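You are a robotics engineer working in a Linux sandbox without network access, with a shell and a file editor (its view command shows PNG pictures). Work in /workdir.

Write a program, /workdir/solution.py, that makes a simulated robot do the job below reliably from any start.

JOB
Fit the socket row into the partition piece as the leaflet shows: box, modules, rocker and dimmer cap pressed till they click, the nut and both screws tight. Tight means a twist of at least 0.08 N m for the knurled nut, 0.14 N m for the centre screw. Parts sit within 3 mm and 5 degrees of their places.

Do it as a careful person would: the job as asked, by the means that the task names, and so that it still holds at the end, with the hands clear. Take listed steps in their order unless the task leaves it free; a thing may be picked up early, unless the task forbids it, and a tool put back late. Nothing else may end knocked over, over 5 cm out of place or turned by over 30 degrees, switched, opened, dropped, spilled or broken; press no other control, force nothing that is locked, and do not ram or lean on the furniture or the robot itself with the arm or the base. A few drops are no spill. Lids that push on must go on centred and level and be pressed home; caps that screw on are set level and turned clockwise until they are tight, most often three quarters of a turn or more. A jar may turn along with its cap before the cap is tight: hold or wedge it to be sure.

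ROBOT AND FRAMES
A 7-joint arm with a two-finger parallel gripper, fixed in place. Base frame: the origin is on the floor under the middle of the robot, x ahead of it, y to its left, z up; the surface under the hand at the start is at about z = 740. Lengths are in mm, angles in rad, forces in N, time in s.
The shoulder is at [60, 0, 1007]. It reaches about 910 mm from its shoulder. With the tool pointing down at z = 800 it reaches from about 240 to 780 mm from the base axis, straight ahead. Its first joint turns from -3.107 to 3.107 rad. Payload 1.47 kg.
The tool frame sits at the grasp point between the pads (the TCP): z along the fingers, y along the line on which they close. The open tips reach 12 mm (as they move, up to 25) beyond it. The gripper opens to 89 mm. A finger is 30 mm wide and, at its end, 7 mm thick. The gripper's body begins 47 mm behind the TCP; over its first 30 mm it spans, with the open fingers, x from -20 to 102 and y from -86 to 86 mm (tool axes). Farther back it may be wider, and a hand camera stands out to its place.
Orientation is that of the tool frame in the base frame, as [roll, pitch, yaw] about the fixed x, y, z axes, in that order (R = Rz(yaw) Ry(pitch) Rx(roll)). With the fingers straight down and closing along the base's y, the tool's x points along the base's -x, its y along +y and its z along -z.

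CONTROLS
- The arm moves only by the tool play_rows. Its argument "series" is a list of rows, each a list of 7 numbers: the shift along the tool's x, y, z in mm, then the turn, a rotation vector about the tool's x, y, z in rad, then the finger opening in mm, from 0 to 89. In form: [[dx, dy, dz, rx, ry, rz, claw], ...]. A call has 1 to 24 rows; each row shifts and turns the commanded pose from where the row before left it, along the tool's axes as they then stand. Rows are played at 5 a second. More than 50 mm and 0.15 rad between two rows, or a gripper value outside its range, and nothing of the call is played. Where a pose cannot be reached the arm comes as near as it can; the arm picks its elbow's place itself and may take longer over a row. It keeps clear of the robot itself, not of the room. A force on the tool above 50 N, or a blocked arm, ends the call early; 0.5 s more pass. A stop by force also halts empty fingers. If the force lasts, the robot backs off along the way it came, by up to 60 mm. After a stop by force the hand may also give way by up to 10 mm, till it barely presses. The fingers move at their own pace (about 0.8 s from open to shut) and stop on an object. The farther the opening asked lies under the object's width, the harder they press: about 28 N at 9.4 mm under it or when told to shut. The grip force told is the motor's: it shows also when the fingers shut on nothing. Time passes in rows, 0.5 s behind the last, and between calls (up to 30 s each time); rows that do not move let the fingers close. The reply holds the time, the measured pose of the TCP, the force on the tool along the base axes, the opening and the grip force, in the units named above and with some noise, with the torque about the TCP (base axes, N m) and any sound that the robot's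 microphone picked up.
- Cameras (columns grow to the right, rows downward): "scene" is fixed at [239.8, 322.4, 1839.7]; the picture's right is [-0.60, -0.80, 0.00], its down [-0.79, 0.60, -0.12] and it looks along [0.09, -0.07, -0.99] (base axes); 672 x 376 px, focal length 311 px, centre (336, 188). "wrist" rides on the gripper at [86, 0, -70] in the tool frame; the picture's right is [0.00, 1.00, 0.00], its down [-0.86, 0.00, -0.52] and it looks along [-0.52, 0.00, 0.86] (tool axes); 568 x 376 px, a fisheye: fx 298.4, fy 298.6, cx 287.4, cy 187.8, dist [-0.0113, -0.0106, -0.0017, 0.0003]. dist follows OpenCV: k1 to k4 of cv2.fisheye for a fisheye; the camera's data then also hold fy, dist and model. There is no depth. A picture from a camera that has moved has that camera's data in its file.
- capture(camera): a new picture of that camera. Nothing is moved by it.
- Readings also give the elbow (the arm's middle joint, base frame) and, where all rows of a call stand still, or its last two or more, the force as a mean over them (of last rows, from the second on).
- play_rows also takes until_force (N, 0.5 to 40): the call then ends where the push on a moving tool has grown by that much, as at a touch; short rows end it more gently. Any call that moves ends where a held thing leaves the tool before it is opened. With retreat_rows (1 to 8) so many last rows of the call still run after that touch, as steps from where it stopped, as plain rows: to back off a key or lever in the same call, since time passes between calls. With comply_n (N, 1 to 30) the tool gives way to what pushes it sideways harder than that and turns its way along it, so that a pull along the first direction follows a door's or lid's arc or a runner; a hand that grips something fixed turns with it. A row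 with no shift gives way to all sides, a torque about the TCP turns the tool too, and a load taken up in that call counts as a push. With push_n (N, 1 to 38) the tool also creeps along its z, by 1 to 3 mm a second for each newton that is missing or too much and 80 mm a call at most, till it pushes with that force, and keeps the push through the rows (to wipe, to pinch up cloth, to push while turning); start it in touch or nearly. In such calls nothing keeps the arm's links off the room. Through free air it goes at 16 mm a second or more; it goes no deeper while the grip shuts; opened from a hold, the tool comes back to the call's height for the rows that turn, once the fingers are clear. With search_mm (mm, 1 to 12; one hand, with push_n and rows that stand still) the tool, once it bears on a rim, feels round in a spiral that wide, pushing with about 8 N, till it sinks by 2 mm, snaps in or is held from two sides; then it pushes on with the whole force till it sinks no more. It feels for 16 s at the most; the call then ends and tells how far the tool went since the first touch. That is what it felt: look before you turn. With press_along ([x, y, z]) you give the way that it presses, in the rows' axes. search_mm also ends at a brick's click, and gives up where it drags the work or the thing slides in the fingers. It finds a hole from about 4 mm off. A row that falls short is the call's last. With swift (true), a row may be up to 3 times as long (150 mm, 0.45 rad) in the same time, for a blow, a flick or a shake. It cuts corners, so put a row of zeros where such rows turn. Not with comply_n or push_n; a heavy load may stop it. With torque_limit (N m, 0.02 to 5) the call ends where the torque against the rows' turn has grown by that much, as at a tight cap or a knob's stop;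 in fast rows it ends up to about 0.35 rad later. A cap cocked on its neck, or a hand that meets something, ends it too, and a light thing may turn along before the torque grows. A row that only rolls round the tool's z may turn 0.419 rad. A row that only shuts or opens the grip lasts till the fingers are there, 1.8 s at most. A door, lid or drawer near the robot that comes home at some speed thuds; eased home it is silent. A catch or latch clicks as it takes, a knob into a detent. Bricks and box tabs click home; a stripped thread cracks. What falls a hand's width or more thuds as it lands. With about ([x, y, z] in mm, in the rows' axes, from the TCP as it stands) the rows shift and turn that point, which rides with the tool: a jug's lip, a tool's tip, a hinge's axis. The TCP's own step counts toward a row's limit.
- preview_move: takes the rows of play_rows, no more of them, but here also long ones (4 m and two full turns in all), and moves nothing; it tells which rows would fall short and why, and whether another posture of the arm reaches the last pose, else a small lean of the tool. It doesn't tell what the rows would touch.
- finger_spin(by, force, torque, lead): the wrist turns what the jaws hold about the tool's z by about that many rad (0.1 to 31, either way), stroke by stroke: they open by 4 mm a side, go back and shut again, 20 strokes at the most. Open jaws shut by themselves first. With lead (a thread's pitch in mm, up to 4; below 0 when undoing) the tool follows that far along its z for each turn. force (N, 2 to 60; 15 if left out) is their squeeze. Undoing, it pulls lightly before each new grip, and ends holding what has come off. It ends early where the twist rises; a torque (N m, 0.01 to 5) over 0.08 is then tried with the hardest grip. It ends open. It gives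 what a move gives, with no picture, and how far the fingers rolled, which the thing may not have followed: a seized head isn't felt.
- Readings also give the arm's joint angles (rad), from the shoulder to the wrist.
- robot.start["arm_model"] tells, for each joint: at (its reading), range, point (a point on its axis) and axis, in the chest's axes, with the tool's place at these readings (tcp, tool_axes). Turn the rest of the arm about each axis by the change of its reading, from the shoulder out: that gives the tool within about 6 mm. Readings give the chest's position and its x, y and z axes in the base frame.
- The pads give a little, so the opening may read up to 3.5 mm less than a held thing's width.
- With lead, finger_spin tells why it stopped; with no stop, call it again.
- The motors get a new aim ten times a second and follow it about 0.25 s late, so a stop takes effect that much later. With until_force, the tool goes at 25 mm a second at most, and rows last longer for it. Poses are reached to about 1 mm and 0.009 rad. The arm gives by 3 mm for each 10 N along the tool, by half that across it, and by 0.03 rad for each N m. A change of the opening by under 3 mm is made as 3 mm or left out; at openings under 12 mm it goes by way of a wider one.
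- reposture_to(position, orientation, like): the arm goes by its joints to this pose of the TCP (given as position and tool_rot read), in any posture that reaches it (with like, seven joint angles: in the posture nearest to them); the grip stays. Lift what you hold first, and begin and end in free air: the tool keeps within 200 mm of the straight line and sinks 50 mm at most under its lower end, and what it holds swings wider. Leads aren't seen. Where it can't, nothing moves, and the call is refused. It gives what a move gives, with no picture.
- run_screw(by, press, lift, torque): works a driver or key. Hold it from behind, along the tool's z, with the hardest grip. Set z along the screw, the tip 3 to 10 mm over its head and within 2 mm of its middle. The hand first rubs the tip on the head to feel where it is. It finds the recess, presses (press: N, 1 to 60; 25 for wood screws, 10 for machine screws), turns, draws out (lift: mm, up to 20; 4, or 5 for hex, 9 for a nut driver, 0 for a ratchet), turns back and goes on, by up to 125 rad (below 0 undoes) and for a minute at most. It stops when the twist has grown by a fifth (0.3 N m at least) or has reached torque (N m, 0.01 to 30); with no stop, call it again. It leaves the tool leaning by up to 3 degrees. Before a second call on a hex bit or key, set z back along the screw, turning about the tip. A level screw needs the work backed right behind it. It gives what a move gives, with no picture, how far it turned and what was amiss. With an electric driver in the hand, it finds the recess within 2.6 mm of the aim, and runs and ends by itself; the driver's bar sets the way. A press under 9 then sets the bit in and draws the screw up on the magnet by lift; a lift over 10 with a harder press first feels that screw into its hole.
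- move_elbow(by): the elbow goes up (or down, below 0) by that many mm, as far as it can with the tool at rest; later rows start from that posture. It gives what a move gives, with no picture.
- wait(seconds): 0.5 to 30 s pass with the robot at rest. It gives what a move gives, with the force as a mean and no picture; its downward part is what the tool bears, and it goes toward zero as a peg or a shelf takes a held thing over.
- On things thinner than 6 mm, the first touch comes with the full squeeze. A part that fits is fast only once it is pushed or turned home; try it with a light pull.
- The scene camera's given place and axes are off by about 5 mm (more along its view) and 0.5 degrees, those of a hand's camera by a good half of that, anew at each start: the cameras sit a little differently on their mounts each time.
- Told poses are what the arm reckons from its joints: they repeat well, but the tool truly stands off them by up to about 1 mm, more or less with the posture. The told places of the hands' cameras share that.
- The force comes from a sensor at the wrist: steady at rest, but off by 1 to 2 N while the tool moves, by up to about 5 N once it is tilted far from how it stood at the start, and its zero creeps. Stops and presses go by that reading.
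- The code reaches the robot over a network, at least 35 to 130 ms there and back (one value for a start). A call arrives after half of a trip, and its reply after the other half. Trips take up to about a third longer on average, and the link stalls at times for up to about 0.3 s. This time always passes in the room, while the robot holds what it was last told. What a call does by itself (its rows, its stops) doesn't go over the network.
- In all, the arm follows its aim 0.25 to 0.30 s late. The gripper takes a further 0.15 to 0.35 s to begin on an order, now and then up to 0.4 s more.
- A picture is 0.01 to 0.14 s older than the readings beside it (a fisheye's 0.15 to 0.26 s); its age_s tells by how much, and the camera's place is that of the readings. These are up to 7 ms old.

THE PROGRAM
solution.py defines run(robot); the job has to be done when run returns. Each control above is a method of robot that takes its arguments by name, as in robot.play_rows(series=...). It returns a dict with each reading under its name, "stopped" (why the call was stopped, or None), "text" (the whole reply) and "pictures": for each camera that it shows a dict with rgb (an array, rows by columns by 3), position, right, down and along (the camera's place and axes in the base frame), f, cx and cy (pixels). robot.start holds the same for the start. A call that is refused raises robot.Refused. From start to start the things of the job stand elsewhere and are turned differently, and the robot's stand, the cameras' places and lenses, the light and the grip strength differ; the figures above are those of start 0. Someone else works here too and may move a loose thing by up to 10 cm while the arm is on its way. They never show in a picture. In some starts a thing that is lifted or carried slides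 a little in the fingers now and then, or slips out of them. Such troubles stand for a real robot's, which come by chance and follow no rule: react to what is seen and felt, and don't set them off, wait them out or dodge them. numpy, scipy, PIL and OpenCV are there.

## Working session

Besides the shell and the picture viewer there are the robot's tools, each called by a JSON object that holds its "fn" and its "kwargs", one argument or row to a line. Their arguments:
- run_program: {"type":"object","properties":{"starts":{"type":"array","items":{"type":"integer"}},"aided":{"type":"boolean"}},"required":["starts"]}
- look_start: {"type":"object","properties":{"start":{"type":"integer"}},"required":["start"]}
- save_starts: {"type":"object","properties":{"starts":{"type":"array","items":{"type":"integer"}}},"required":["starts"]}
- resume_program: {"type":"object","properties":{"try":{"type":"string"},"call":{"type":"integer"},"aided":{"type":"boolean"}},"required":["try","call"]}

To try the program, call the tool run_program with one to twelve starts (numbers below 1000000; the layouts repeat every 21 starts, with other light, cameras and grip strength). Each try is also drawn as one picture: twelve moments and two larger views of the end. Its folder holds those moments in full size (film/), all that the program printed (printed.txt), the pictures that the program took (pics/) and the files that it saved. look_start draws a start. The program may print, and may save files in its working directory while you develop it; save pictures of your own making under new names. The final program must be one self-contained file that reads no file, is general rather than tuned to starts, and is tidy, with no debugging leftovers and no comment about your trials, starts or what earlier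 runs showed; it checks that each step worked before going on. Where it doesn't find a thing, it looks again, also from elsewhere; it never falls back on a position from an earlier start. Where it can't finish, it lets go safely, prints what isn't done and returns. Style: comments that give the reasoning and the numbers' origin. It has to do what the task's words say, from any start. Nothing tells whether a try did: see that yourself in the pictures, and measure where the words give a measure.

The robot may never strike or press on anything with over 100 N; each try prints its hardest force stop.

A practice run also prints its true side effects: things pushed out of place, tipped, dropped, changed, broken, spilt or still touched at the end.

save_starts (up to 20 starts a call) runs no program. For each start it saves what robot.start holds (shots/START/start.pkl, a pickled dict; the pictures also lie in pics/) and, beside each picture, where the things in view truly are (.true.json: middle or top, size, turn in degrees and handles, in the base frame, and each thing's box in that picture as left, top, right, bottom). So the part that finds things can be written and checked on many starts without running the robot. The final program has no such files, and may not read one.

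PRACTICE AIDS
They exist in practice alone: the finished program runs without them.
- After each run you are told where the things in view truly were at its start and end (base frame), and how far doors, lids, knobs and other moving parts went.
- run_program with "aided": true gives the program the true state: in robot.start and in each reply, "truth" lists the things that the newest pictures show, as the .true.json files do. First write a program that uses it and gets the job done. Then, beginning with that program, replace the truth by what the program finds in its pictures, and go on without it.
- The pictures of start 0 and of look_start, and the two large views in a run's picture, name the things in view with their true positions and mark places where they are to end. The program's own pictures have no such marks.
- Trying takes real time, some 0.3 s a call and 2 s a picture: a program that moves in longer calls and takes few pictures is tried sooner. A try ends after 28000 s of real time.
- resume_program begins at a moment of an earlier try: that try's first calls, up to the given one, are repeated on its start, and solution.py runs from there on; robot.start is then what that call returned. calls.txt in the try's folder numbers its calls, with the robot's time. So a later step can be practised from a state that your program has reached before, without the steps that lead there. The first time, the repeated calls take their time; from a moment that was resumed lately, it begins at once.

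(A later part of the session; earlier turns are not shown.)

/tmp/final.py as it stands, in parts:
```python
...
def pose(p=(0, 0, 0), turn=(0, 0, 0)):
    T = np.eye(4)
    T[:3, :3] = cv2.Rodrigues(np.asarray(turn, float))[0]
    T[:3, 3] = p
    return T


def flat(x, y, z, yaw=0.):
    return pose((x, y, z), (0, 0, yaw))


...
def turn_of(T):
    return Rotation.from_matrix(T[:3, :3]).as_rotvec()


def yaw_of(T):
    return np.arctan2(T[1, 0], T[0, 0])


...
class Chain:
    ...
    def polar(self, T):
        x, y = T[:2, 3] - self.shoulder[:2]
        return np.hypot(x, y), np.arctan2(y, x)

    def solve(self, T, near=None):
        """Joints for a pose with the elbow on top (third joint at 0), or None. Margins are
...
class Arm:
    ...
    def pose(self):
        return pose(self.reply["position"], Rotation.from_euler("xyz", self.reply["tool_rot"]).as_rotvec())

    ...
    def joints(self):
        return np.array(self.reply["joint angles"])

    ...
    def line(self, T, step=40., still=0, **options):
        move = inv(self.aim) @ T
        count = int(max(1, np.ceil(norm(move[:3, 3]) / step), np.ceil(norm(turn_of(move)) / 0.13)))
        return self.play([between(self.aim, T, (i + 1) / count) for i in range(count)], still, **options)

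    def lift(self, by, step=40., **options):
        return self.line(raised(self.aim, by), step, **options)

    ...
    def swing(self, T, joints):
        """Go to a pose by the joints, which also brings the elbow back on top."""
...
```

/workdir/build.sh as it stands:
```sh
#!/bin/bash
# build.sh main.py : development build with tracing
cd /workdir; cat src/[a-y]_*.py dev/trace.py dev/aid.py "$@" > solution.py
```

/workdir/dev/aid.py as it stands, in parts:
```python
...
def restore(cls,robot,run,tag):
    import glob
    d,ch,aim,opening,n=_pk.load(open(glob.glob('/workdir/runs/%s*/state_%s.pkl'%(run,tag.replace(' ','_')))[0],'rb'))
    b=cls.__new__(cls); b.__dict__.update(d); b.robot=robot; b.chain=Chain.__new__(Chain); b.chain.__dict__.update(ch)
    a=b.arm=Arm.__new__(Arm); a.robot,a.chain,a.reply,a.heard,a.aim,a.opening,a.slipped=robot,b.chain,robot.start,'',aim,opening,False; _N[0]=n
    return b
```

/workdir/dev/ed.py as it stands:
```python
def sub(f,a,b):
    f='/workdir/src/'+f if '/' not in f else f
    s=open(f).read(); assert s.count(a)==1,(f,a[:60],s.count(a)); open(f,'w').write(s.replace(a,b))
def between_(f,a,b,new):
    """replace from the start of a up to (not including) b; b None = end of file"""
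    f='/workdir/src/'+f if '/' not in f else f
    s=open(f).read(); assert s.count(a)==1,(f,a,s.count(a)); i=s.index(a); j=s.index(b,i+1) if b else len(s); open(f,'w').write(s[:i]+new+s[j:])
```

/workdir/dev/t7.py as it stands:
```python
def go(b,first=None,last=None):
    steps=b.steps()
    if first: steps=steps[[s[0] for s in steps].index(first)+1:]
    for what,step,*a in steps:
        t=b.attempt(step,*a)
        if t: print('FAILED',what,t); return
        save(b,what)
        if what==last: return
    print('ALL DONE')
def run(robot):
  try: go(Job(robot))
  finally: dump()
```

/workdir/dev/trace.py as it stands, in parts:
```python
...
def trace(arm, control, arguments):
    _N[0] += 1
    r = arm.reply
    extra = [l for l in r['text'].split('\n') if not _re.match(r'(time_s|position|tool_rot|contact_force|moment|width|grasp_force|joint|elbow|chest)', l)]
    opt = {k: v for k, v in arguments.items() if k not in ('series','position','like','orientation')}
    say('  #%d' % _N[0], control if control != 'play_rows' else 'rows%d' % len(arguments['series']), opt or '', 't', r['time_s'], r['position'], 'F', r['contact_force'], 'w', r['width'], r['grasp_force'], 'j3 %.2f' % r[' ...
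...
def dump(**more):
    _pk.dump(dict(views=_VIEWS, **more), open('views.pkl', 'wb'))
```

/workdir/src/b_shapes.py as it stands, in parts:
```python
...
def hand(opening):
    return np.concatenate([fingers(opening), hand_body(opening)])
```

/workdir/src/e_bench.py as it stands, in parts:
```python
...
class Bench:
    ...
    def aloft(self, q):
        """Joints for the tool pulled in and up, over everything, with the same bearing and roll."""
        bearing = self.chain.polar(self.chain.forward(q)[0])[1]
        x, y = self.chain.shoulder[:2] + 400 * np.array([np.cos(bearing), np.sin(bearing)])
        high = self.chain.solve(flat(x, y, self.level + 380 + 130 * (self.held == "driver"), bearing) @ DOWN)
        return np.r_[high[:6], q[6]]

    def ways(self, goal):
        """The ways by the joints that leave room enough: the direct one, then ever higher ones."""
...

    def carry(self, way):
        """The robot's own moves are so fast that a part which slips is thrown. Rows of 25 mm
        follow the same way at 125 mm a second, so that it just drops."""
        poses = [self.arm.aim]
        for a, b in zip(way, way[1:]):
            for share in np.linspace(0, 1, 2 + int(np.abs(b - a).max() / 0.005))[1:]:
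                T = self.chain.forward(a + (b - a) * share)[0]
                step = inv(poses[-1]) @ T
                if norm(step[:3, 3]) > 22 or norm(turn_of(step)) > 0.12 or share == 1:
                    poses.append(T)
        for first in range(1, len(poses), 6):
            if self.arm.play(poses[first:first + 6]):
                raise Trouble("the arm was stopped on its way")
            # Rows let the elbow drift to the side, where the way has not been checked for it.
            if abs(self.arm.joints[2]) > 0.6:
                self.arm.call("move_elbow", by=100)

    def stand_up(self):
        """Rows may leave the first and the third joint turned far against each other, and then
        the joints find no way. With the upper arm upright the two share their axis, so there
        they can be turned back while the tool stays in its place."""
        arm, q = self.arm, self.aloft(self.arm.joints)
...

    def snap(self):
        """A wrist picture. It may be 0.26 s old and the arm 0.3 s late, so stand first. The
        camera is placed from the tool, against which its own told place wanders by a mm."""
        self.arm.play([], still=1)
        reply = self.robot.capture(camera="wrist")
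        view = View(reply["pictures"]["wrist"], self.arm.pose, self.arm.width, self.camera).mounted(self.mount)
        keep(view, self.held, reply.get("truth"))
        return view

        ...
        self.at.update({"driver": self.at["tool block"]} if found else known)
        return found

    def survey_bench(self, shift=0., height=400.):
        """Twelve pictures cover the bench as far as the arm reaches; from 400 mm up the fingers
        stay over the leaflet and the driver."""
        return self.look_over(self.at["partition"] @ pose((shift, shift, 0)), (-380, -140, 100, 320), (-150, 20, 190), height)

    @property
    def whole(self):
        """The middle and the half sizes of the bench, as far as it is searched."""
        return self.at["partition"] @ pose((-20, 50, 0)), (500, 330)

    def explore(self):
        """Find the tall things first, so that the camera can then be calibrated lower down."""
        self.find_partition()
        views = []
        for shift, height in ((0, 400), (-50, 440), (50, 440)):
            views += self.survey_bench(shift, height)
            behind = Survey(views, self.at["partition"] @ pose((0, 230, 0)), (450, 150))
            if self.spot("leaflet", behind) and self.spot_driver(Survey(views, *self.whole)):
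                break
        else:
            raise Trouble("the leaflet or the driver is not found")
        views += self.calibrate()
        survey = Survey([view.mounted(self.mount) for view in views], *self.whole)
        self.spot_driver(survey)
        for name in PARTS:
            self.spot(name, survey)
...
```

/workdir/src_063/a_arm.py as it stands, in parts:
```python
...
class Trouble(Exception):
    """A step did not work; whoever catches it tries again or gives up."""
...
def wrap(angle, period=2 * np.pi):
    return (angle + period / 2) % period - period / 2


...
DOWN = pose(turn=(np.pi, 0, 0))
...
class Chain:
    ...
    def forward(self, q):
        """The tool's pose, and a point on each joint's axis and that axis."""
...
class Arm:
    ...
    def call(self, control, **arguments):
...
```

```bash
cd /workdir && cat runs/065_start116/trace.txt | grep -v "move_elbow\|   fit \|squared" | cut -c1-200 | awk '!/^  #/ || /left the tool|heard|out of reach/' | head -70; sed -n '/def stand_up/,/finds no way")/p' src/e_bench.py
```

```text
grip dimmer module heading 0.0 lean 0.01528727445971588 opening 26.0 tool [ 0.    0.   64.62] 10.0 False cost 15.0
in hand [-0.27  0.12 65.04] [-0.    0.    0.09]
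TROUBLE the arm finds no way
== saved trouble120 at call 120
  #129 rows6  t 262.7 [527.2, 433.1, 951.6] F [-0.1, -0.2, 0.4] w 0.0 22.6 j3 2.56 heard: thud | stopped in row 6: the held thing left the tool; the commanded pose is now the measured one
TROUBLE in recover a thing slipped out of the fingers
close [388.51 527.57 785.54] merit 0.19 share 0.84 [391.21 538.62 762.69] tilt 136
close [380.98 369.44 852.66] merit -0.15 share 0.44 [414.55 329.38 832.29] tilt 63
close [362.97 394.88 863.44] merit -0.07 share 0.39 [399.97 501.5  833.47] tilt 112
close [444.12 305.87 852.66] merit -0.18 share 0.35 [418.68 401.1  846.82] tilt 89
close [390.3  529.8  776.08] merit 0.18 share 0.84 [391.01 538.07 763.18] tilt 136
close [228.08 292.32 860.89] merit 0.05 share 0.64 [248.14 219.2  787.65] tilt 65
close [251.76 268.48 860.89] merit 0.02 share 0.62 [239.19 223.77 781.46] tilt 65
close [493.34 649.92 866.16] merit -0.08 share 0.47 [498.5  689.86 824.16] tilt 80
grip dimmer module heading -90.00000000000001 lean 15.511800077495613 opening 86 tool [-0.   -3.82 15.81] 70 False cost 45.221176806893524
in hand [-15.57   0.18  -4.99] [-90.72 -90.85  52.54]
in hand [-17.91   0.13  -1.61] [-88.37 -88.55  54.87]
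set down 0.23404749965686733 roll 65.0 lean 51.62040660239356
close [647.84  54.71 772.66] merit 0.27 share 0.84 [647.58  54.49 772.28] tilt 59
close [649.93  88.36 769.91] merit 0.25 share 0.82 [647.49  54.36 772.33] tilt 58
close [453.1   48.6  850.89] merit -0.18 share 0.47 [395.29 109.75 820.54] tilt 106
close [425.34  36.81 780.89] merit -0.20 share 0.28 [425.66  37.94 780.75] tilt 117
== saved clearing the opening at call 340
grip box heading -90.00000000000001 lean 0.13707799815729577 opening 18.0 tool [ 0.   -0.   44.64] 2 True cost 0.0
  #349 rows4  t 916.1 [302.8, 242.9, 875.0] F [0.1, 0.1, 0.2] w 0.0 21.3 j3 0.01 stopped in row 4: the held thing left the tool; the commanded pose is now the measured one
TROUBLE a thing slipped out of the fingers
== saved trouble349 at call 349
close [302.67 245.33 773.6 ] merit 0.62 share 1.00 [303.03 243.92 763.77] tilt 0
grip box heading -90.00000000000001 lean 0.10010329532125066 opening 18.0 tool [ 0.   -0.   44.64] 2 True cost 0.0
in hand [ 0.16  0.18 43.83] [  0.04  -0.02 -89.9 ]
in hand [ 0.23  0.2  43.81] [  0.09   0.04 -89.88]
landed 1.5049943252291769 [ 0.22 -0.09 19.49]
in hand [ 0.14  0.18 44.03] [ -0.01   0.03 -89.94]
seated off box [-0.05 -0.61  1.29]
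  #401 rows3  t 1038.2 [428.0, 342.4, 802.8] F [-5.9, -6.5, 24.1] w 1.9 24.7 j3 0.01 heard: snap
box off its place [-0.47  0.44 -0.36] [-0.37  0.07  0.01] 0.9846153846153847
== saved the box at call 407
    def stand_up(self):
        """Rows may leave the first and the third joint turned far against each other, and then
        the joints find no way. With the upper arm upright the two share their axis, so there
        they can be turned back while the tool stays in its place."""
        arm, q = self.arm, self.aloft(self.arm.joints)
        q[1], q[3] = 0, q[3] + q[1]
        T = self.chain.forward(q)[0]
        arm.lift(40, step=25)
        arm.line(T, step=25)
        with suppress(Refusal):
            arm.swing(T, q)

    def travel(self, T):
        """Go to a pose in free air."""
        arm, goal = self.arm, self.chain.solve(T)
        if goal is None:
            raise Trouble("a pose is out of reach")
        for count, skip in enumerate((0, 0, 1, 3)):
            if count or abs(arm.joints[2]) > np.pi / 2:
                self.stand_up()
            stops = next(islice(self.ways(goal), skip, None), [self.aloft(arm.joints), self.aloft(goal)])
            with suppress(Refusal):
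                if self.held:
                    self.carry([arm.joints, *stops, goal])
                else:
                    for q in stops:
                        arm.swing(self.chain.forward(q)[0], q)
                return arm.swing(T, goal)
        raise Trouble("the arm finds no way")
```

```bash
cd /workdir && cat runs/065_start116/trace.txt | grep -v "   fit \|squared" | cut -c1-150 | sed -n 76,100p; echo; grep -n "#24[4-9] \|#25[0-9] \|#26[0-5] " runs/063_start116/trace.txt | cut -c1-150
```

```text
  #135 rows9  t 273.0 [408.4, 321.3, 1116.0] F [-0.2, 0.1, -0.3] w 88.8 0.1 j3 2.44 
  #136 reposture_to  t 277.5 [407.7, 321.6, 1116.3] F [0.0, -0.1, 0.3] w 88.8 0.1 j3 2.44 
  #137 reposture_to  t 282.2 [399.2, 413.2, 966.8] F [0.1, -0.1, 0.2] w 88.8 0.1 j3 0.05 
  #138 rows1  t 283.1 [399.2, 413.2, 966.8] F [0.0, -0.1, 0.4] w 88.8 0.0 j3 0.05 
  #139 capture 2 None
  #140 reposture_to  t 284.6 [491.8, 320.7, 966.7] F [0.0, -0.1, 0.2] w 88.8 0.1 j3 -0.06 
  #141 rows1  t 285.5 [491.9, 320.5, 966.6] F [-0.1, 0.1, -0.2] w 88.8 0.1 j3 -0.07 
  #142 capture 3 None
  #143 reposture_to  t 287.4 [591.9, 418.9, 966.5] F [-0.2, 0.1, 0.0] w 88.8 0.1 j3 -0.04 
  #144 rows1  t 288.2 [591.8, 418.6, 966.9] F [-0.1, -0.2, 0.0] w 88.8 0.0 j3 -0.04 
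  #145 capture 4 None
  #146 reposture_to  t 289.6 [497.4, 513.2, 967.1] F [0.4, -0.3, 0.0] w 88.8 0.0 j3 0.04 
  #147 rows1  t 290.5 [497.5, 512.6, 967.0] F [-0.1, -0.3, 0.2] w 88.8 0.1 j3 0.04 
  #148 capture 5 None
  #149 reposture_to  t 292.1 [494.7, 415.9, 966.4] F [0.2, 0.1, 0.1] w 88.8 0.1 j3 0.02 
  #150 rows1  t 293.0 [494.6, 415.8, 967.5] F [0.0, 0.3, 0.0] w 88.8 0.1 j3 0.02 
  #151 capture 6 None
  #152 reposture_to  t 311.6 [430.2, 497.2, 910.8] F [-0.8, 0.1, -0.1] w 88.8 0.2 j3 0.02 
  #153 rows1  t 312.5 [431.8, 496.7, 912.2] F [0.1, -0.3, 0.3] w 88.8 0.0 j3 0.02 
  #154 capture 7 None
  #155 reposture_to  t 314.6 [340.3, 550.1, 911.9] F [0.3, -0.3, 0.4] w 88.8 0.0 j3 0.02 
  #156 rows1  t 316.3 [340.4, 550.0, 911.9] F [0.2, -0.3, 0.3] w 88.8 0.0 j3 0.02 
  #157 capture 8 None
  #158 reposture_to  t 317.8 [337.0, 437.6, 912.0] F [0.4, -0.1, -0.1] w 88.8 0.1 j3 0.01 
  #159 rows1  t 318.7 [336.8, 438.3, 911.9] F [0.1, 0.3, 0.2] w 88.8 0.0 j3 0.01 

322:  #244 rows6  t 453.5 [434.3, 376.6, 1159.7] F [-0.2, 0.2, 0.4] w 0.0 22.5 j3 2.29 heard: thud, thud | stopped in row 6: the held thing left the t
325:  #245 rows6  t 458.1 [421.5, 352.3, 1289.7] F [-0.2, 1.0, -0.2] w 0.0 22.6 j3 2.18 
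326:  #246 move_elbow {'by': 100} t 459.1 [422.6, 350.5, 1290.5] F [-0.1, -0.1, 0.4] w 0.0 22.2 j3 2.18 out of reach, approached as far as the arm can
327:  #247 rows6  t 461.0 [513.6, 329.2, 1258.5] F [0.2, -0.3, 0.8] w 0.0 22.7 j3 2.13 
328:  #248 move_elbow {'by': 100} t 462.1 [513.3, 329.5, 1258.4] F [0.2, 0.1, 0.4] w 0.0 22.4 j3 2.13 out of reach, approached as far as the arm can: 
329:  #249 rows6  t 464.0 [551.2, 376.0, 1137.6] F [0.3, -0.3, 0.9] w 0.0 22.3 j3 2.20 
330:  #250 move_elbow {'by': 100} t 465.1 [550.9, 376.6, 1137.0] F [0.2, -0.1, 0.5] w 0.0 22.7 j3 2.42 out of reach, approached as far as the arm can:
331:  #251 rows6  t 467.0 [546.8, 425.9, 1010.6] F [0.1, 0.0, 0.7] w 0.0 22.4 j3 2.43 
332:  #252 move_elbow {'by': 100} t 468.1 [546.9, 426.0, 1009.9] F [0.3, 0.1, 0.8] w 0.0 22.4 j3 2.64 out of reach, approached as far as the arm can: 
333:  #253 rows6  t 470.0 [520.4, 462.6, 894.2] F [0.5, 0.1, 0.8] w 0.0 23.0 j3 2.56 
334:  #254 move_elbow {'by': 100} t 471.2 [520.1, 462.4, 894.4] F [0.3, -0.2, 0.5] w 0.0 23.0 j3 2.73 out of reach, approached as far as the arm can: 
335:  #255 reposture_to  t 476.6 [521.4, 462.6, 895.7] F [0.3, -0.1, 0.4] w 0.0 22.3 j3 0.01 
336:  #256 rows1  t 477.5 [521.5, 462.4, 895.6] F [0.3, -0.2, 0.4] w 0.0 23.1 j3 0.01 
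337:  #257 capture 21 dimmer module
340:  #258 rows3  t 478.9 [521.6, 462.4, 895.6] F [0.3, -0.3, 0.6] w 0.0 22.6 j3 0.01 
341:  #259 rows3  t 480.6 [521.5, 462.4, 895.6] F [0.2, -0.2, 0.7] w 15.9 0.1 j3 0.01 
342:  #260 rows4  t 482.1 [521.5, 462.4, 941.2] F [0.2, 0.0, 0.3] w 15.9 0.0 j3 0.01 
343:  #261 rows3  t 484.4 [521.5, 462.3, 940.7] F [0.2, 0.2, 0.4] w 88.8 0.1 j3 0.01 
344:  #262 reposture_to  t 487.1 [399.9, 432.6, 967.1] F [0.3, -0.1, 0.3] w 88.8 0.1 j3 0.10 
345:  #263 rows1  t 488.0 [400.2, 432.9, 967.1] F [0.3, 0.1, 0.0] w 88.8 0.0 j3 0.10 
346:  #264 capture 22 None
347:  #265 reposture_to  t 489.3 [492.0, 339.6, 967.3] F [-0.1, -0.4, 0.2] w 88.8 0.0 j3 -0.01 
```

```bash
cd /workdir && cat > /tmp/r.py <<'E'
def run(robot):
  try:
    b=restore(Job,robot,'063_start116','finding the parts'); arm=b.arm; arm.aim=arm.pose; arm.opening=0.
    print('q',arm.joints, arm.reply['elbow'])
    def tryit(T,tag,like=None):
        q=b.chain.solve(T) if like is None else like
        try:
            arm.swing(T,q); print(tag,'ok',arm.joints,'wanted',q,arm.reply['time_s'],arm.reply['text'].splitlines()[-1][:200])
        except Trouble as e: print(tag,e,'wanted',q)
        return abs(arm.joints[2])<1
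    T0=arm.aim
    arm.lift(60); arm.line(pose((521,462,1000),turn_of(T0)),step=25); arm.line(pose((521,462,895),turn_of(T0)),step=25); print(arm.joints)
    if tryit(arm.aim,'goal'): return
    for r in (560,520,400,350):
        T=flat(60+r*np.cos(.7),r*np.sin(.7),1080,yaw_of(T0))@DOWN
        arm.line(T,step=25); print(r,arm.joints)
        if tryit(T,'inplace %d'%r): return
  finally: dump()
E
./build.sh dev/t7.py /tmp/r.py; sed -n 1,16p runs/065_start116/calls.txt; sed -n 74,82p runs/065_start116/calls.txt
```

```text
1 1.1 s play_rows
2 4.8 s reposture_to
3 5.7 s play_rows
4 5.8 s capture
5 10.8 s reposture_to
6 11.7 s play_rows
7 11.8 s capture
8 14.2 s reposture_to
9 15.1 s play_rows
10 15.2 s capture
11 16.9 s reposture_to
12 17.8 s play_rows
13 17.9 s capture
14 19.3 s reposture_to
15 20.2 s play_rows
16 20.3 s capture
74 148.6 s play_rows
75 149.7 s play_rows
76 151.7 s play_rows
77 152.6 s play_rows
78 152.7 s capture
79 157.3 s play_rows
80 159.4 s play_rows
81 164.0 s reposture_to
82 166.1 s play_rows
```

{"fn": "resume_program", "kwargs": {
  "try": "063_start116",
  "call": 77
}}

```text
start 116: the program ran to its end; ended at 166 s after 12 calls; force stops 0; side effects: sk dimmer is still touched; picture: runs/066_start116/film.png
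truly, at the start (base frame, mm): four-way frame middle [257.0, 497.0, 746.0], turned 47.0 degrees; socket cover middle [85.0, 456.0, 747.0], turned 126.0 degrees; data cover middle [196.0, 618.0, 747.0], turned -50.0 degrees; dimmer cover middle [116.0, 541.0, 744.0], turned -60.0 degrees; cavity box middle [303.0, 243.0, 765.0], turned -50.0 degrees; power module middle [529.0, 115.0, 759.0], turned 52.0 degrees; data module middle [556.0, -3.0, 759.0], turned -25.0 degrees; switch module middle [590.0, 194.0, 759.0], turned 40.0 degrees; dimmer module middle [498.0, 270.0, 770.0], turned 47.0 degrees; switch rocker middle [274.0, 672.0, 747.0], turned -147.0 degrees; knurled nut middle [714.0, 123.0, 744.0], turned -155.0 degrees; dimmer cap middle [710.0, 286.0, 751.0], turned -127.0 degrees; centre screw middle [423.0, 92.0, 744.0], turned -60.0 degrees
truly, at the end (base frame, mm): four-way frame middle [257.0, 497.0, 746.0], turned 47.0 degrees; socket cover middle [85.0, 456.0, 747.0], turned 126.0 degrees; data cover middle [196.0, 618.0, 747.0], turned -50.0 degrees; dimmer cover middle [116.0, 541.0, 744.0], turned -60.0 degrees; cavity box middle [303.0, 243.0, 765.0], turned -50.0 degrees; power module middle [529.0, 115.0, 759.0], turned 52.0 degrees; data module middle [556.0, -3.0, 759.0], turned -25.0 degrees; switch module middle [590.0, 194.0, 759.0], turned 40.0 degrees; dimmer module middle [327.0, 225.0, 1046.0], turned 47.0 degrees; switch rocker middle [274.0, 672.0, 747.0], turned -147.0 degrees; knurled nut middle [714.0, 123.0, 744.0], turned -155.0 degrees; dimmer cap middle [710.0, 286.0, 751.0], turned -127.0 degrees; centre screw middle [423.0, 92.0, 744.0], turned -60.0 degrees; centre screw middle [677.0, 331.0, 744.0], turned 171.0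 degrees
q [-2.06 -0.1   2.63  2.06  0.06  0.98 -0.28] [118.1, 55.0, 1294.2]
[-2.01 -0.77  2.61  1.24  0.39  1.23 -0.23]
goal reposture_to was refused: it found no way there; nothing moved wanted [ 0.79  0.7   0.    1.25 -0.    1.18 -0.03]
560 [-1.95 -0.37  2.48  1.32  0.22  1.53 -0.26]
inplace 560 reposture_to was refused: it found no way there; nothing moved wanted [ 0.7   0.3   0.    1.34  0.    1.51 -0.11]
520 [-1.84 -0.19  2.45  1.53  0.12  1.47 -0.2 ]
inplace 520 reposture_to was refused: it found no way there; nothing moved wanted [ 0.7   0.15  0.    1.54  0.    1.45 -0.11]
400 [-1.77  0.32  2.57  1.98 -0.17  1.44  0.04]
inplace 400 reposture_to was refused: it found no way there; nothing moved wanted [ 0.7  -0.27  0.    1.99  0.    1.41 -0.11]
350 [-1.8   0.5   2.66  2.12 -0.22  1.48  0.11]
inplace 350 reposture_to was refused: it found no way there; nothing moved wanted [ 0.7  -0.44  0.    2.14  0.    1.44 -0.11]
```

```bash
cd /workdir && cat > /tmp/r.py <<'E'
def run(robot):
  try:
    b=restore(Job,robot,'063_start116','finding the parts'); arm=b.arm; arm.aim=arm.pose; arm.opening=0.
    print('q',arm.joints, arm.reply['elbow'])
    def tryit(T,tag,like=None):
        q=b.chain.solve(T) if like is None else like
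        try:
            arm.swing(T,q); print(tag,'ok',arm.joints,'wanted',q,arm.reply['time_s'],arm.reply['text'].splitlines()[-1][:200])
        except Trouble as e: print(tag,e,'wanted',q)
        return abs(arm.joints[2])<1
    T0=arm.aim
    b.stand_up(); print('stood',arm.joints,arm.reply['time_s'])
    for r,z in ((400,1120),(520,1120),(560,1080),(560,1000),(400,1000),(650,950)):
        bearing=b.chain.polar(arm.aim)[1]
        T=flat(60+r*np.cos(bearing),r*np.sin(bearing),z,yaw_of(T0))@DOWN
        if tryit(T,'to %d %d'%(r,z)): return
        b.stand_up(); print('stood',arm.joints,arm.reply['time_s'])
  finally: dump()
E
./build.sh dev/t7.py /tmp/r.py
```

```text
(no output)
```

{"fn": "resume_program", "kwargs": {
  "try": "063_start116",
  "call": 77
}}

```text
start 116: the program ran to its end; ended at 205 s after 27 calls; force stops 0; side effects: sk dimmer is still touched; picture: runs/067_start116/film.png
truly, at the start (base frame, mm): four-way frame middle [257.0, 497.0, 746.0], turned 47.0 degrees; socket cover middle [85.0, 456.0, 747.0], turned 126.0 degrees; data cover middle [196.0, 618.0, 747.0], turned -50.0 degrees; dimmer cover middle [116.0, 541.0, 744.0], turned -60.0 degrees; cavity box middle [303.0, 243.0, 765.0], turned -50.0 degrees; power module middle [529.0, 115.0, 759.0], turned 52.0 degrees; data module middle [556.0, -3.0, 759.0], turned -25.0 degrees; switch module middle [590.0, 194.0, 759.0], turned 40.0 degrees; dimmer module middle [498.0, 270.0, 770.0], turned 47.0 degrees; switch rocker middle [274.0, 672.0, 747.0], turned -147.0 degrees; knurled nut middle [714.0, 123.0, 744.0], turned -155.0 degrees; dimmer cap middle [710.0, 286.0, 751.0], turned -127.0 degrees; centre screw middle [423.0, 92.0, 744.0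], turned -60.0 degrees
truly, at the end (base frame, mm): four-way frame middle [257.0, 497.0, 746.0], turned 47.0 degrees; socket cover middle [85.0, 456.0, 747.0], turned 126.0 degrees; data cover middle [196.0, 618.0, 747.0], turned -50.0 degrees; dimmer cover middle [116.0, 541.0, 744.0], turned -60.0 degrees; cavity box middle [303.0, 243.0, 765.0], turned -50.0 degrees; power module middle [529.0, 115.0, 759.0], turned 52.0 degrees; data module middle [556.0, -3.0, 759.0], turned -25.0 degrees; switch module middle [590.0, 194.0, 759.0], turned 40.0 degrees; dimmer module middle [456.0, 260.0, 1082.0], turned 49.0 degrees; switch rocker middle [274.0, 672.0, 747.0], turned -147.0 degrees; knurled nut middle [714.0, 123.0, 744.0], turned -155.0 degrees; dimmer cap middle [710.0, 286.0, 751.0], turned -127.0 degrees; centre screw middle [677.0, 331.0, 744.0], turned 171.0 degrees
q [-2.06 -0.1   2.63  2.06  0.06  0.98 -0.28] [118.1, 55.0, 1294.2]
stood [-1.91  0.    2.49  1.61  0.    1.52 -0.28] 160.7
to 400 1120 reposture_to was refused: it found no way there; nothing moved wanted [ 0.58 -0.25  0.    1.86  0.    1.53 -0.23]
stood [-1.86 -0.    2.44  1.61  0.    1.53 -0.29] 168.2
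to 520 1120 reposture_to was refused: it found no way there; nothing moved wanted [ 0.58  0.17  0.    1.39  0.    1.58 -0.23]
stood [-1.81 -0.    2.39  1.61  0.    1.53 -0.29] 175.8
to 560 1080 reposture_to was refused: it found no way there; nothing moved wanted [ 0.58  0.3   0.    1.34  0.    1.51 -0.23]
stood [-1.75 -0.    2.33  1.61  0.    1.53 -0.28] 183.2
to 560 1000 reposture_to was refused: it found no way there; nothing moved wanted [ 0.58  0.29  0.    1.58  0.    1.27 -0.23]
stood [-1.7  -0.    2.28  1.61  0.    1.53 -0.29] 190.6
to 400 1000 reposture_to was refused: it found no way there; nothing moved wanted [ 0.58 -0.25  0.    2.21  0.    1.19 -0.23]
stood [-1.65 -0.    2.23  1.61  0.    1.53 -0.29] 198.0
to 650 950 reposture_to was refused: it found no way there; nothing moved wanted [ 0.58  0.67  0.    1.15  0.    1.33 -0.23]
stood [-1.6  -0.    2.18  1.61  0.    1.53 -0.29] 205.3
```

```bash
cd /workdir && for r in runs/060_* runs/063_*; do python3 - $r <<'E'
import sys,re
L=open(sys.argv[1]+'/trace.txt').read().split('\n')
j=[(abs(float(m.group(1))),l[:30]) for l in L if (m:=re.search(r' j3 (-?[\d.]+)',l))]
if j: print(sys.argv[1],'max',max(j),'n>0.6',sum(x>0.6 for x,_ in j),'elbow calls',sum('move_elbow' in l for l in L))
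E
done; grep -h -B1 -A1 move_elbow runs/063_start1{14,15,17,18,19,20,21,22,23,24,25}/trace.txt | cut -c1-140 | head -60
```

```text
runs/060_start102 max (1.38, '  #176 rows3  t 299.0 [180.8, ') n>0.6 12 elbow calls 0
runs/060_start103 max (2.06, '  #596 rows4  t 979.0 [265.5, ') n>0.6 8 elbow calls 0
runs/060_start104 max (0.56, '  #490 rows24  t 846.7 [493.5,') n>0.6 0 elbow calls 0
runs/060_start105 max (0.85, '  #1 rows1  t 0.9 [420.5, 103.') n>0.6 2 elbow calls 0
runs/060_start106 max (0.48, '  #477 rows6  t 785.5 [594.2, ') n>0.6 0 elbow calls 0
runs/060_start107 max (0.68, '  #546 rows1  t 919.0 [495.3, ') n>0.6 30 elbow calls 0
runs/060_start108 max (1.01, '  #658 rows1  t 1121.8 [467.0,') n>0.6 10 elbow calls 0
runs/060_start109 max (0.77, '  #1 rows1  t 0.8 [397.4, 36.1') n>0.6 4 elbow calls 0
runs/060_start110 max (1.54, '  #531 rows2  t 888.7 [180.1, ') n>0.6 8 elbow calls 0
runs/060_start111 max (0.61, '  #304 rows8  t 576.9 [343.0, ') n>0.6 1 elbow calls 0
runs/060_start112 max (0.67, '  #441 rows1  t 743.0 [402.2, ') n>0.6 3 elbow calls 0
runs/060_start113 max (1.03, '  #615 rows3  t 1104.8 [301.8,') n>0.6 9 elbow calls 0
runs/063_start114 max (0.55, '  #728 rows1  t 1196.6 [344.9,') n>0.6 0 elbow calls 0
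runs/063_start115 max (0.61, '  #429 rows6  t 649.5 [493.4, ') n>0.6 1 elbow calls 1
runs/063_start116 max (3.04, "  #127 move_elbow {'by': 100} ") n>0.6 181 elbow calls 71
runs/063_start117 max (0.65, "  #247 move_elbow {'by': 100} ") n>0.6 3 elbow calls 2
runs/063_start118 max (0.73, "  #680 finger_spin {'by': 20, ") n>0.6 4 elbow calls 1
runs/063_start119 max (0.57, '  #291 rows1  t 479.8 [344.8, ') n>0.6 0 elbow calls 0
runs/063_start120 max (0.82, '  #183 rows6  t 289.8 [595.3, ') n>0.6 1 elbow calls 1
runs/063_start121 max (0.64, '  #1 rows2  t 1.0 [404.4, 129.') n>0.6 3 elbow calls 1
runs/063_start122 max (0.79, '  #1 rows2  t 1.0 [400.9, 71.2') n>0.6 7 elbow calls 3
runs/063_start123 max (1.02, '  #821 rows3  t 1486.5 [266.1,') n>0.6 9 elbow calls 2
runs/063_start124 max (1.19, "  #843 finger_spin {'by': 20, ") n>0.6 3 elbow calls 1
runs/063_start125 max (0.73, '  #1 rows2  t 1.1 [391.5, 17.2') n>0.6 1 elbow calls 0
  #429 rows6  t 649.5 [493.4, 7.3, 937.7] F [-0.2, -0.8, -0.8] w 9.1 28.4 j3 0.61 
  #430 move_elbow {'by': 100} t 650.6 [493.1, 7.1, 937.6] F [-0.2, -0.7, -0.8] w 9.1 28.0 j3 0.38 out of reach, approached as far as the arm
  #431 rows3  t 651.8 [495.2, 13.4, 899.0] F [0.0, -0.6, -0.7] w 9.1 27.8 j3 0.36 
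--
  #246 rows4  t 437.8 [401.7, 369.1, 885.9] F [-0.1, 0.2, -0.4] w 69.6 27.5 j3 0.65 
  #247 move_elbow {'by': 100} t 438.6 [401.9, 369.0, 885.5] F [-0.1, 0.1, -0.4] w 69.6 27.4 j3 0.65 out of reach, approached as far as the a
  #248 reposture_to  t 440.1 [402.4, 368.5, 885.4] F [-0.3, 0.2, -0.5] w 69.6 27.6 j3 0.04 
--
  #560 rows6  t 893.8 [420.1, 403.2, 895.8] F [-0.4, 0.7, 0.8] w 9.2 28.3 j3 -0.64 
  #561 move_elbow {'by': 100} t 895.0 [420.5, 403.1, 895.6] F [-0.6, 0.6, 0.7] w 9.2 28.1 j3 -0.24 out of reach, approached as far as the ar
  #562 rows6  t 896.8 [366.3, 420.8, 922.8] F [-0.7, 0.3, 0.5] w 9.2 27.5 j3 -0.35 
--
  #171 rows6  t 270.6 [472.7, 368.2, 882.9] F [0.0, 0.2, -1.1] w 69.5 27.6 j3 0.64 
  #172 move_elbow {'by': 100} t 271.7 [472.9, 367.9, 882.7] F [0.0, 0.3, -1.2] w 69.5 27.7 j3 0.42 out of reach, approached as far as the ar
  #173 rows3  t 272.9 [437.7, 403.6, 885.3] F [-0.2, 0.2, -1.2] w 69.5 28.3 j3 0.50 
--
  #183 rows6  t 289.8 [595.3, 221.1, 903.1] F [1.0, 0.2, -0.6] w 69.9 27.9 j3 -0.82 
  #184 move_elbow {'by': 100} t 291.0 [595.8, 221.3, 903.6] F [1.4, 0.2, -0.7] w 69.9 27.6 j3 -0.39 out of reach, approached as far as the a
  #185 rows6  t 292.8 [462.8, 208.5, 878.7] F [1.2, 0.2, -0.7] w 69.9 28.0 j3 -0.41 
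--
  #611 rows3  t 975.7 [374.5, -269.6, 856.4] F [0.6, 0.0, -0.1] w 54.7 27.7 j3 -0.61 
  #612 move_elbow {'by': 100} t 976.6 [374.8, -269.5, 856.7] F [0.6, 0.1, -0.2] w 54.7 27.8 j3 -0.61 out of reach, approached as far as the 
  #613 reposture_to  t 978.2 [375.2, -269.7, 856.5] F [0.5, -0.1, -0.1] w 54.7 27.8 j3 -0.02 
--
  #342 rows6  t 535.0 [524.5, 155.9, 913.4] F [0.0, 0.0, -0.2] w 54.9 27.9 j3 -0.72 
  #343 move_elbow {'by': 100} t 535.9 [524.5, 155.9, 913.5] F [0.4, -0.3, 0.1] w 54.9 27.8 j3 -0.72 out of reach, approached as far as the a
  #344 rows6  t 537.7 [476.2, 51.2, 894.2] F [0.6, 0.2, 0.0] w 54.9 27.6 j3 -0.73 
  #345 move_elbow {'by': 100} t 538.6 [476.5, 51.4, 894.4] F [0.7, 0.2, -0.2] w 54.9 27.8 j3 -0.73 out of reach, approached as far as the ar
  #346 rows2  t 539.6 [476.2, 50.5, 854.0] F [0.3, -0.2, -0.1] w 54.9 27.9 j3 -0.76 
  #347 move_elbow {'by': 100} t 540.5 [476.4, 50.7, 854.5] F [0.7, -0.2, 0.1] w 54.9 27.9 j3 -0.76 out of reach, approached as far as the ar
  #348 reposture_to  t 542.2 [476.4, 51.0, 855.1] F [0.4, 0.1, 0.2] w 54.9 27.5 j3 -0.07 
--
  #199 rows6  t 348.3 [473.2, -473.7, 860.8] F [-0.4, -0.6, -1.3] w 69.9 27.6 j3 0.75 
  #200 move_elbow {'by': 100} t 349.4 [473.3, -474.0, 860.8] F [-0.2, -0.5, -1.6] w 69.9 27.5 j3 0.48 out of reach, approached as far as the
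  #201 rows1  t 350.2 [472.2, -468.3, 863.2] F [-0.3, -0.6, -1.6] w 69.9 27.9 j3 0.50 
--
  #565 rows6  t 971.9 [379.6, -320.5, 939.0] F [-0.4, -1.3, -0.4] w 8.8 27.9 j3 -0.60 
  #566 move_elbow {'by': 100} t 973.0 [379.9, -320.5, 939.0] F [-0.2, -1.4, -0.5] w 8.8 28.0 j3 -0.38 out of reach, approached as far as the
  #567 rows2  t 974.0 [380.2, -320.4, 898.8] F [-0.2, -1.3, -0.6] w 8.8 27.8 j3 -0.37 
--
  #746 rows6  t 1200.7 [301.2, 495.6, 859.0] F [0.4, -0.4, -0.3] w 54.4 0.0 j3 0.76 
  #747 move_elbow {'by': 100} t 1202.4 [301.9, 495.8, 859.0] F [0.8, -0.6, 0.0] w 0.0 21.3 j3 0.45 out of reach, approached as far as the ar
  #748 rows6  t 1203.0 [298.3, 491.9, 859.1] F [0.8, -0.3, -0.1] w 0.0 21.7 j3 0.46 stopped in row 1: the held thing left the tool; the comm
```

```bash
cd /workdir && python3 - <<'E'
import sys; sys.path.insert(0,'dev')
from ed import *
sub('src/a_arm.py','''    @property
    def joints(self):
        return np.array(self.reply["joint angles"])
''','''    @property
    def mirrored(self):
        """Where rows take the upper arm past the upright, the first and the third joint may end half
        a turn against each other. With the second one mirrored, that is the same posture."""
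        return abs(self.reply["joint angles"][2]) > np.pi / 2

    @property
    def joints(self):
        q = np.array(self.reply["joint angles"])
        if self.mirrored:
            q[:3] = wrap(q[0] + np.pi), -q[1], wrap(q[2] + np.pi)
        return q
''')
between_('src/e_bench.py','    def stand_up(self):','    def snap(self):','''    def stand_up(self):
        """From an odd posture the joints find no way or a wide one, so rows bring the tool high up first."""
        arm, q = self.arm, self.aloft(self.arm.joints)
        T = self.chain.forward(q)[0]
        arm.lift(40)
        arm.line(T, step=25)
        with suppress(Refusal):
            arm.swing(T, q)

    def travel(self, T):
        """Go to a pose in free air."""
        arm, goal = self.arm, self.chain.solve(T)
        if goal is None:
            raise Trouble("a pose is out of reach")
        for count, skip in enumerate((0, 0, 1, 3)):
            if count or (arm.mirrored and not self.held):
                self.stand_up()
            stops = next(islice(self.ways(goal), skip, None), [self.aloft(arm.joints), self.aloft(goal)])
            if self.held:
                return self.carry([arm.joints, *stops, goal], T)
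            with suppress(Refusal):
                for q in stops:
                    arm.swing(self.chain.forward(q)[0], q)
                return arm.swing(T, goal)
        raise Trouble("the arm finds no way")

''')
sub('src/e_bench.py','''    def carry(self, way):
''','''    def carry(self, way, end):
''')
sub('src/e_bench.py','''        for first in range(1, len(poses), 6):
''','''        poses[-1] = end
        for first in range(1, len(poses), 6):
''')
sub('src/e_bench.py','''                self.arm.call("move_elbow", by=100)
''','''                self.arm.call("move_elbow", by=100)
        # The joints set the elbow right on top. A mirrored arm is only turned back with an empty hand.
        if not self.arm.mirrored:
            with suppress(Refusal):
                self.arm.swing(end, way[-1])
''')
E
sed -n '/def carry/,/def stand_up/p' src/e_bench.py
cat > /tmp/r.py <<'E'
def run(robot):
  try:
    b=restore(Job,robot,'063_start116','finding the parts'); b.fetched_out=set(); go(b,'finding the parts','the dimmer module')
  finally: dump()
E
./build.sh dev/t7.py /tmp/r.py
```

```text
    def carry(self, way, end):
        """The robot's own moves are so fast that a part which slips is thrown. Rows of 25 mm
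        follow the same way at 125 mm a second, so that it just drops."""
        poses = [self.arm.aim]
        for a, b in zip(way, way[1:]):
            for share in np.linspace(0, 1, 2 + int(np.abs(b - a).max() / 0.005))[1:]:
                T = self.chain.forward(a + (b - a) * share)[0]
                step = inv(poses[-1]) @ T
                if norm(step[:3, 3]) > 22 or norm(turn_of(step)) > 0.12 or share == 1:
                    poses.append(T)
        poses[-1] = end
        for first in range(1, len(poses), 6):
            if self.arm.play(poses[first:first + 6]):
                raise Trouble("the arm was stopped on its way")
            # Rows let the elbow drift to the side, where the way has not been checked for it.
            if abs(self.arm.joints[2]) > 0.6:
                self.arm.call("move_elbow", by=100)
        # The joints set the elbow right on top. A mirrored arm is only turned back with an empty hand.
        if not self.arm.mirrored:
            with suppress(Refusal):
                self.arm.swing(end, way[-1])

    def stand_up(self):
```

{"fn": "resume_program", "kwargs": {
  "try": "063_start116",
  "call": 64
}}

```text
start 116: the program ran to its end; ended at 453 s after 199 calls; force stops 0; side effects: none; picture: runs/068_start116/film.png
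truly, at the start (base frame, mm): four-way frame middle [257.0, 497.0, 746.0], turned 47.0 degrees; socket cover middle [85.0, 456.0, 747.0], turned 126.0 degrees; data cover middle [196.0, 618.0, 747.0], turned -50.0 degrees; dimmer cover middle [116.0, 541.0, 744.0], turned -60.0 degrees; cavity box middle [303.0, 243.0, 765.0], turned -50.0 degrees; power module middle [529.0, 115.0, 759.0], turned 52.0 degrees; data module middle [556.0, -3.0, 759.0], turned -25.0 degrees; switch module middle [590.0, 194.0, 759.0], turned 40.0 degrees; dimmer module middle [498.0, 270.0, 770.0], turned 47.0 degrees; switch rocker middle [274.0, 672.0, 747.0], turned -147.0 degrees; knurled nut middle [714.0, 123.0, 744.0], turned -155.0 degrees; dimmer cap middle [710.0, 286.0, 751.0], turned -127.0 degrees; centre screw middle [423.0, 92.0, 744.0], turned -60.0 degrees
truly, at the end (base frame, mm): four-way frame middle [257.0, 497.0, 746.0], turned 47.0 degrees; socket cover middle [85.0, 456.0, 747.0], turned 126.0 degrees; data cover middle [196.0, 618.0, 747.0], turned -50.0 degrees; dimmer cover middle [116.0, 541.0, 744.0], turned -60.0 degrees; cavity box middle [428.0, 343.0, 783.0], turned -45.0 degrees; power module middle [353.0, 418.0, 797.0], turned 136.0 degrees; data module middle [403.0, 368.0, 797.0], turned 135.0 degrees; switch module middle [453.0, 318.0, 797.0], turned 135.0 degrees; dimmer module middle [503.0, 268.0, 808.0], turned 135.0 degrees; switch rocker middle [274.0, 672.0, 747.0], turned -147.0 degrees; knurled nut middle [714.0, 123.0, 744.0], turned -155.0 degrees; dimmer cap middle [710.0, 286.0, 751.0], turned -127.0 degrees; centre screw middle [423.0, 92.0, 744.0], turned -60.0 degrees; centre screw middle [677.0, 331.0, 744.0], turned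 171.0 degrees; socket row leaflet middle [677.0, 559.0, 873.0], turned -44.0 degrees
```

```bash
cd /workdir && cat runs/068_start116/trace.txt | grep -v "   fit \|squared" | cut -c1-130 | sed -n 14,46p
cat > /tmp/r.py <<'E'
def run(robot):
  try:
    b=restore(Job,robot,'063_start114','finding the parts'); b.fetched_out=set(); go(b,'finding the parts','the box')
  finally: dump()
E
./build.sh dev/t7.py /tmp/r.py
```

```text
  #77 rows1  t 152.7 [464.9, 265.9, 922.8] F [0.2, 0.0, -0.5] w 9.7 27.4 j3 2.60 
  #78 capture 1 dimmer module
in hand [-0.19  0.13 64.64] [ 0.    0.05 -0.14]
  #79 rows6  t 157.3 [504.1, 363.6, 924.5] F [0.1, 0.0, -0.3] w 9.7 27.8 j3 2.58 
  #80 rows6  t 159.2 [518.9, 450.0, 900.0] F [0.0, 0.0, -0.8] w 9.7 28.3 j3 2.54 
  #81 move_elbow {'by': 100} t 160.3 [518.6, 449.7, 899.8] F [-0.1, 0.0, -0.6] w 9.7 27.7 j3 2.72 out of reach, approached as far 
  #82 rows2  t 161.4 [520.9, 462.5, 894.5] F [-0.1, 0.2, -0.8] w 9.7 27.9 j3 2.63 
  #83 rows1  t 162.3 [520.7, 462.5, 894.7] F [0.2, 0.1, -0.8] w 9.7 27.9 j3 2.63 
  #84 capture 2 dimmer module
in hand [ 0.3   0.23 64.42] [-0.01  0.17 -0.26]
  #85 rows16 {'until_force': 4} t 167.3 [520.8, 462.9, 816.3] F [0.2, -0.1, -0.7] w 9.7 27.9 j3 2.66 
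  #86 rows9 {'until_force': 3} t 170.0 [520.8, 462.9, 804.0] F [0.1, 0.2, 0.5] w 9.7 27.2 j3 2.65 stopped in row 9: FORCE
set down -1.0202812524617002 roll 0.0 lean 0.17270097371990845
  #87 rows3  t 171.7 [520.8, 462.8, 804.0] F [0.0, 0.0, 0.3] w 22.4 0.1 j3 2.65 
  #88 rows2  t 172.7 [520.8, 463.2, 843.8] F [0.1, 0.1, 0.1] w 22.4 0.1 j3 2.62 
  #89 rows2  t 173.8 [521.1, 462.6, 894.1] F [0.2, 0.1, -0.7] w 22.4 0.0 j3 2.62 
== saved clearing the opening at call 89
grip box heading -90.00000000000001 lean 0.13707799815729577 opening 18.0 tool [ 0.   -0.   44.64] 2 True cost 0.0
  #90 rows3  t 176.5 [520.9, 462.6, 894.4] F [0.1, 0.3, 0.0] w 88.3 0.0 j3 2.62 
  #91 rows2  t 177.6 [520.4, 462.3, 933.7] F [0.0, 0.1, 0.0] w 88.3 0.0 j3 2.58 
  #92 rows13  t 180.9 [342.3, 283.1, 1120.6] F [-0.1, 0.2, 0.2] w 88.3 0.0 j3 2.61 
  #93 reposture_to  t 184.7 [342.5, 283.3, 1120.4] F [-0.3, 0.2, 0.3] w 88.3 0.2 j3 0.02 
  #94 reposture_to  t 187.1 [302.4, 243.1, 874.8] F [-0.2, 0.1, 0.4] w 88.3 0.0 j3 -0.03 
  #95 rows1  t 188.0 [302.8, 243.3, 875.1] F [-0.3, 0.0, 0.4] w 88.3 0.1 j3 -0.03 
  #96 capture 3 None
  #97 rows3  t 190.7 [302.7, 243.3, 875.1] F [-0.4, 0.2, 0.4] w 18.1 0.1 j3 -0.03 
  #98 rows1  t 191.6 [302.9, 242.6, 860.3] F [-0.2, -0.2, 0.2] w 18.1 0.1 j3 -0.03 
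  #99 rows13 {'until_force': 6} t 195.2 [302.7, 242.3, 785.1] F [-0.3, -0.2, 0.5] w 18.1 0.1 j3 -0.02 
  #100 rows3  t 197.1 [302.6, 242.2, 785.0] F [-0.2, -0.4, 0.4] w 1.9 24.3 j3 -0.02 
  #101 rows4  t 198.6 [302.2, 242.4, 875.5] F [0.0, 0.1, -1.0] w 1.9 24.6 j3 -0.01 
  #102 rows1  t 199.5 [302.2, 242.3, 875.0] F [0.1, -0.1, -1.1] w 1.9 24.0 j3 -0.01 
  #103 capture 4 box
in hand [ 0.46  0.22 43.99] [ -0.16   0.22 -89.88]
```

{"fn": "resume_program", "kwargs": {
  "try": "063_start114",
  "call": 64
}}

```text
start 114: the program ran to its end; ended at 449 s after 168 calls; force stops 0; side effects: none; picture: runs/069_start114/film.png
truly, at the start (base frame, mm): four-way frame middle [470.0, 173.0, 746.0], turned -2.0 degrees; socket cover middle [344.0, 271.0, 747.0], turned 178.0 degrees; data cover middle [516.0, 270.0, 747.0], turned 0.0 degrees; dimmer cover middle [443.0, 291.0, 744.0], turned -92.0 degrees; cavity box middle [342.0, -37.0, 765.0], turned -99.0 degrees; power module middle [682.0, -406.0, 759.0], turned 116.0 degrees; data module middle [334.0, -378.0, 759.0], turned -93.0 degrees; switch module middle [439.0, -329.0, 759.0], turned -178.0 degrees; dimmer module middle [338.0, -267.0, 770.0], turned 16.0 degrees; switch rocker middle [762.0, 251.0, 747.0], turned 117.0 degrees; knurled nut middle [443.0, -422.0, 744.0], turned -5.0 degrees; dimmer cap middle [505.0, -57.0, 751.0], turned -162.0 degrees; centre screw middle [638.0, -182.0, 744.0], turned 125.0 degrees; centre screw middle [496.0, -186.0, 744.0], turned 57.0 degrees; electric cross screwdriver middle [595.0, 379.0, 899.0], turned 0.0 degrees; way bar (green end pushed in: it drives in; red: o middle [595.0, 374.0, 848.0], slid to 5.0 (shut -5.0, open 5.0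)
truly, at the end (base frame, mm): four-way frame middle [470.0, 173.0, 746.0], turned -2.0 degrees; socket cover middle [344.0, 271.0, 747.0], turned 178.0 degrees; data cover middle [516.0, 270.0, 747.0], turned 0.0 degrees; dimmer cover middle [443.0, 291.0, 744.0], turned -92.0 degrees; cavity box middle [495.0, -60.0, 783.0], turned -90.0 degrees; power module middle [682.0, -406.0, 759.0], turned 116.0 degrees; data module middle [334.0, -378.0, 759.0], turned -93.0 degrees; switch module middle [439.0, -329.0, 759.0], turned -178.0 degrees; dimmer module middle [338.0, -267.0, 770.0], turned 16.0 degrees; switch rocker middle [762.0, 251.0, 747.0], turned 117.0 degrees; knurled nut middle [443.0, -422.0, 744.0], turned -5.0 degrees; dimmer cap middle [524.0, -281.0, 751.0], turned -73.0 degrees; centre screw middle [638.0, -182.0, 744.0], turned 125.0 degrees; centre screw middle [481.0, -397.0, 743.0], turned -142.0 degrees; socket row leaflet middle [800.0, -80.0, 873.0], turned -91.0 degrees
truly, parts that move: way bar (green end pushed in: it drives in; red: o slides from -5 (shut) to 5 (open) mm: 5 at the start, 5 to 5 on the way, 5 at the end
TROUBLE a thing slipped out of the fingers
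```

```bash
cd /workdir && python3 - <<'E'
import glob,re
for r in sorted(glob.glob('runs/0[456]*_start*')):
    try: L=open(r+'/trace.txt').read().split('\n')
    except: continue
    if int(r[5:8]) not in (52,53,54,55,56,60,63) : continue
    g=None;out=[]
    for l in L:
        m=re.match(r'grip (.*) heading',l)
        if m: g=m.group(1)
        if l.startswith('TROUBLE') and 'slipped' in l: out.append(g)
    if out: print(r,out,open(r+'/printed.txt').read().strip().split('\n')[-1][:60])
E
ls runs | cut -c1-3 | uniq -c | tail -25
```

```text
runs/053_start68 ['rocker'] ALL DONE
runs/053_start71 ['rocker', 'rocker'] ALL DONE
runs/053_start78 ['dimmer cover'] ALL DONE
runs/055_start82 ['power module'] ALL DONE
runs/055_start85 ['data cover'] ALL DONE
runs/055_start88 ['cap'] ALL DONE
runs/055_start89 ['cap'] ALL DONE
runs/056_start100 ['data module'] ALL DONE
runs/060_start104 ['power module', 'dimmer cover'] ALL DONE
runs/060_start109 ['rocker'] ALL DONE
runs/060_start111 ['data cover'] ALL DONE
runs/063_start114 ['power module', 'power module'] FAILED the data cover's screw the first screw is not found
runs/063_start115 ['dimmer cover'] ALL DONE
runs/063_start116 ['dimmer module', 'dimmer module', 'box'] FAILED the box the arm fell short of a pose
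runs/063_start123 ['power module'] ALL DONE
runs/063_start124 ['frame', 'dimmer cover'] ALL DONE
     12 045
      3 046
      3 047
      6 048
     12 049
      1 050
      1 051
      1 052
     12 053
      1 054
     12 055
     12 056
      1 057
      1 058
      1 059
     12 060
      1 061
      1 062
     12 063
      1 064
      1 065
      1 066
      1 067
      1 068
      1 069
```

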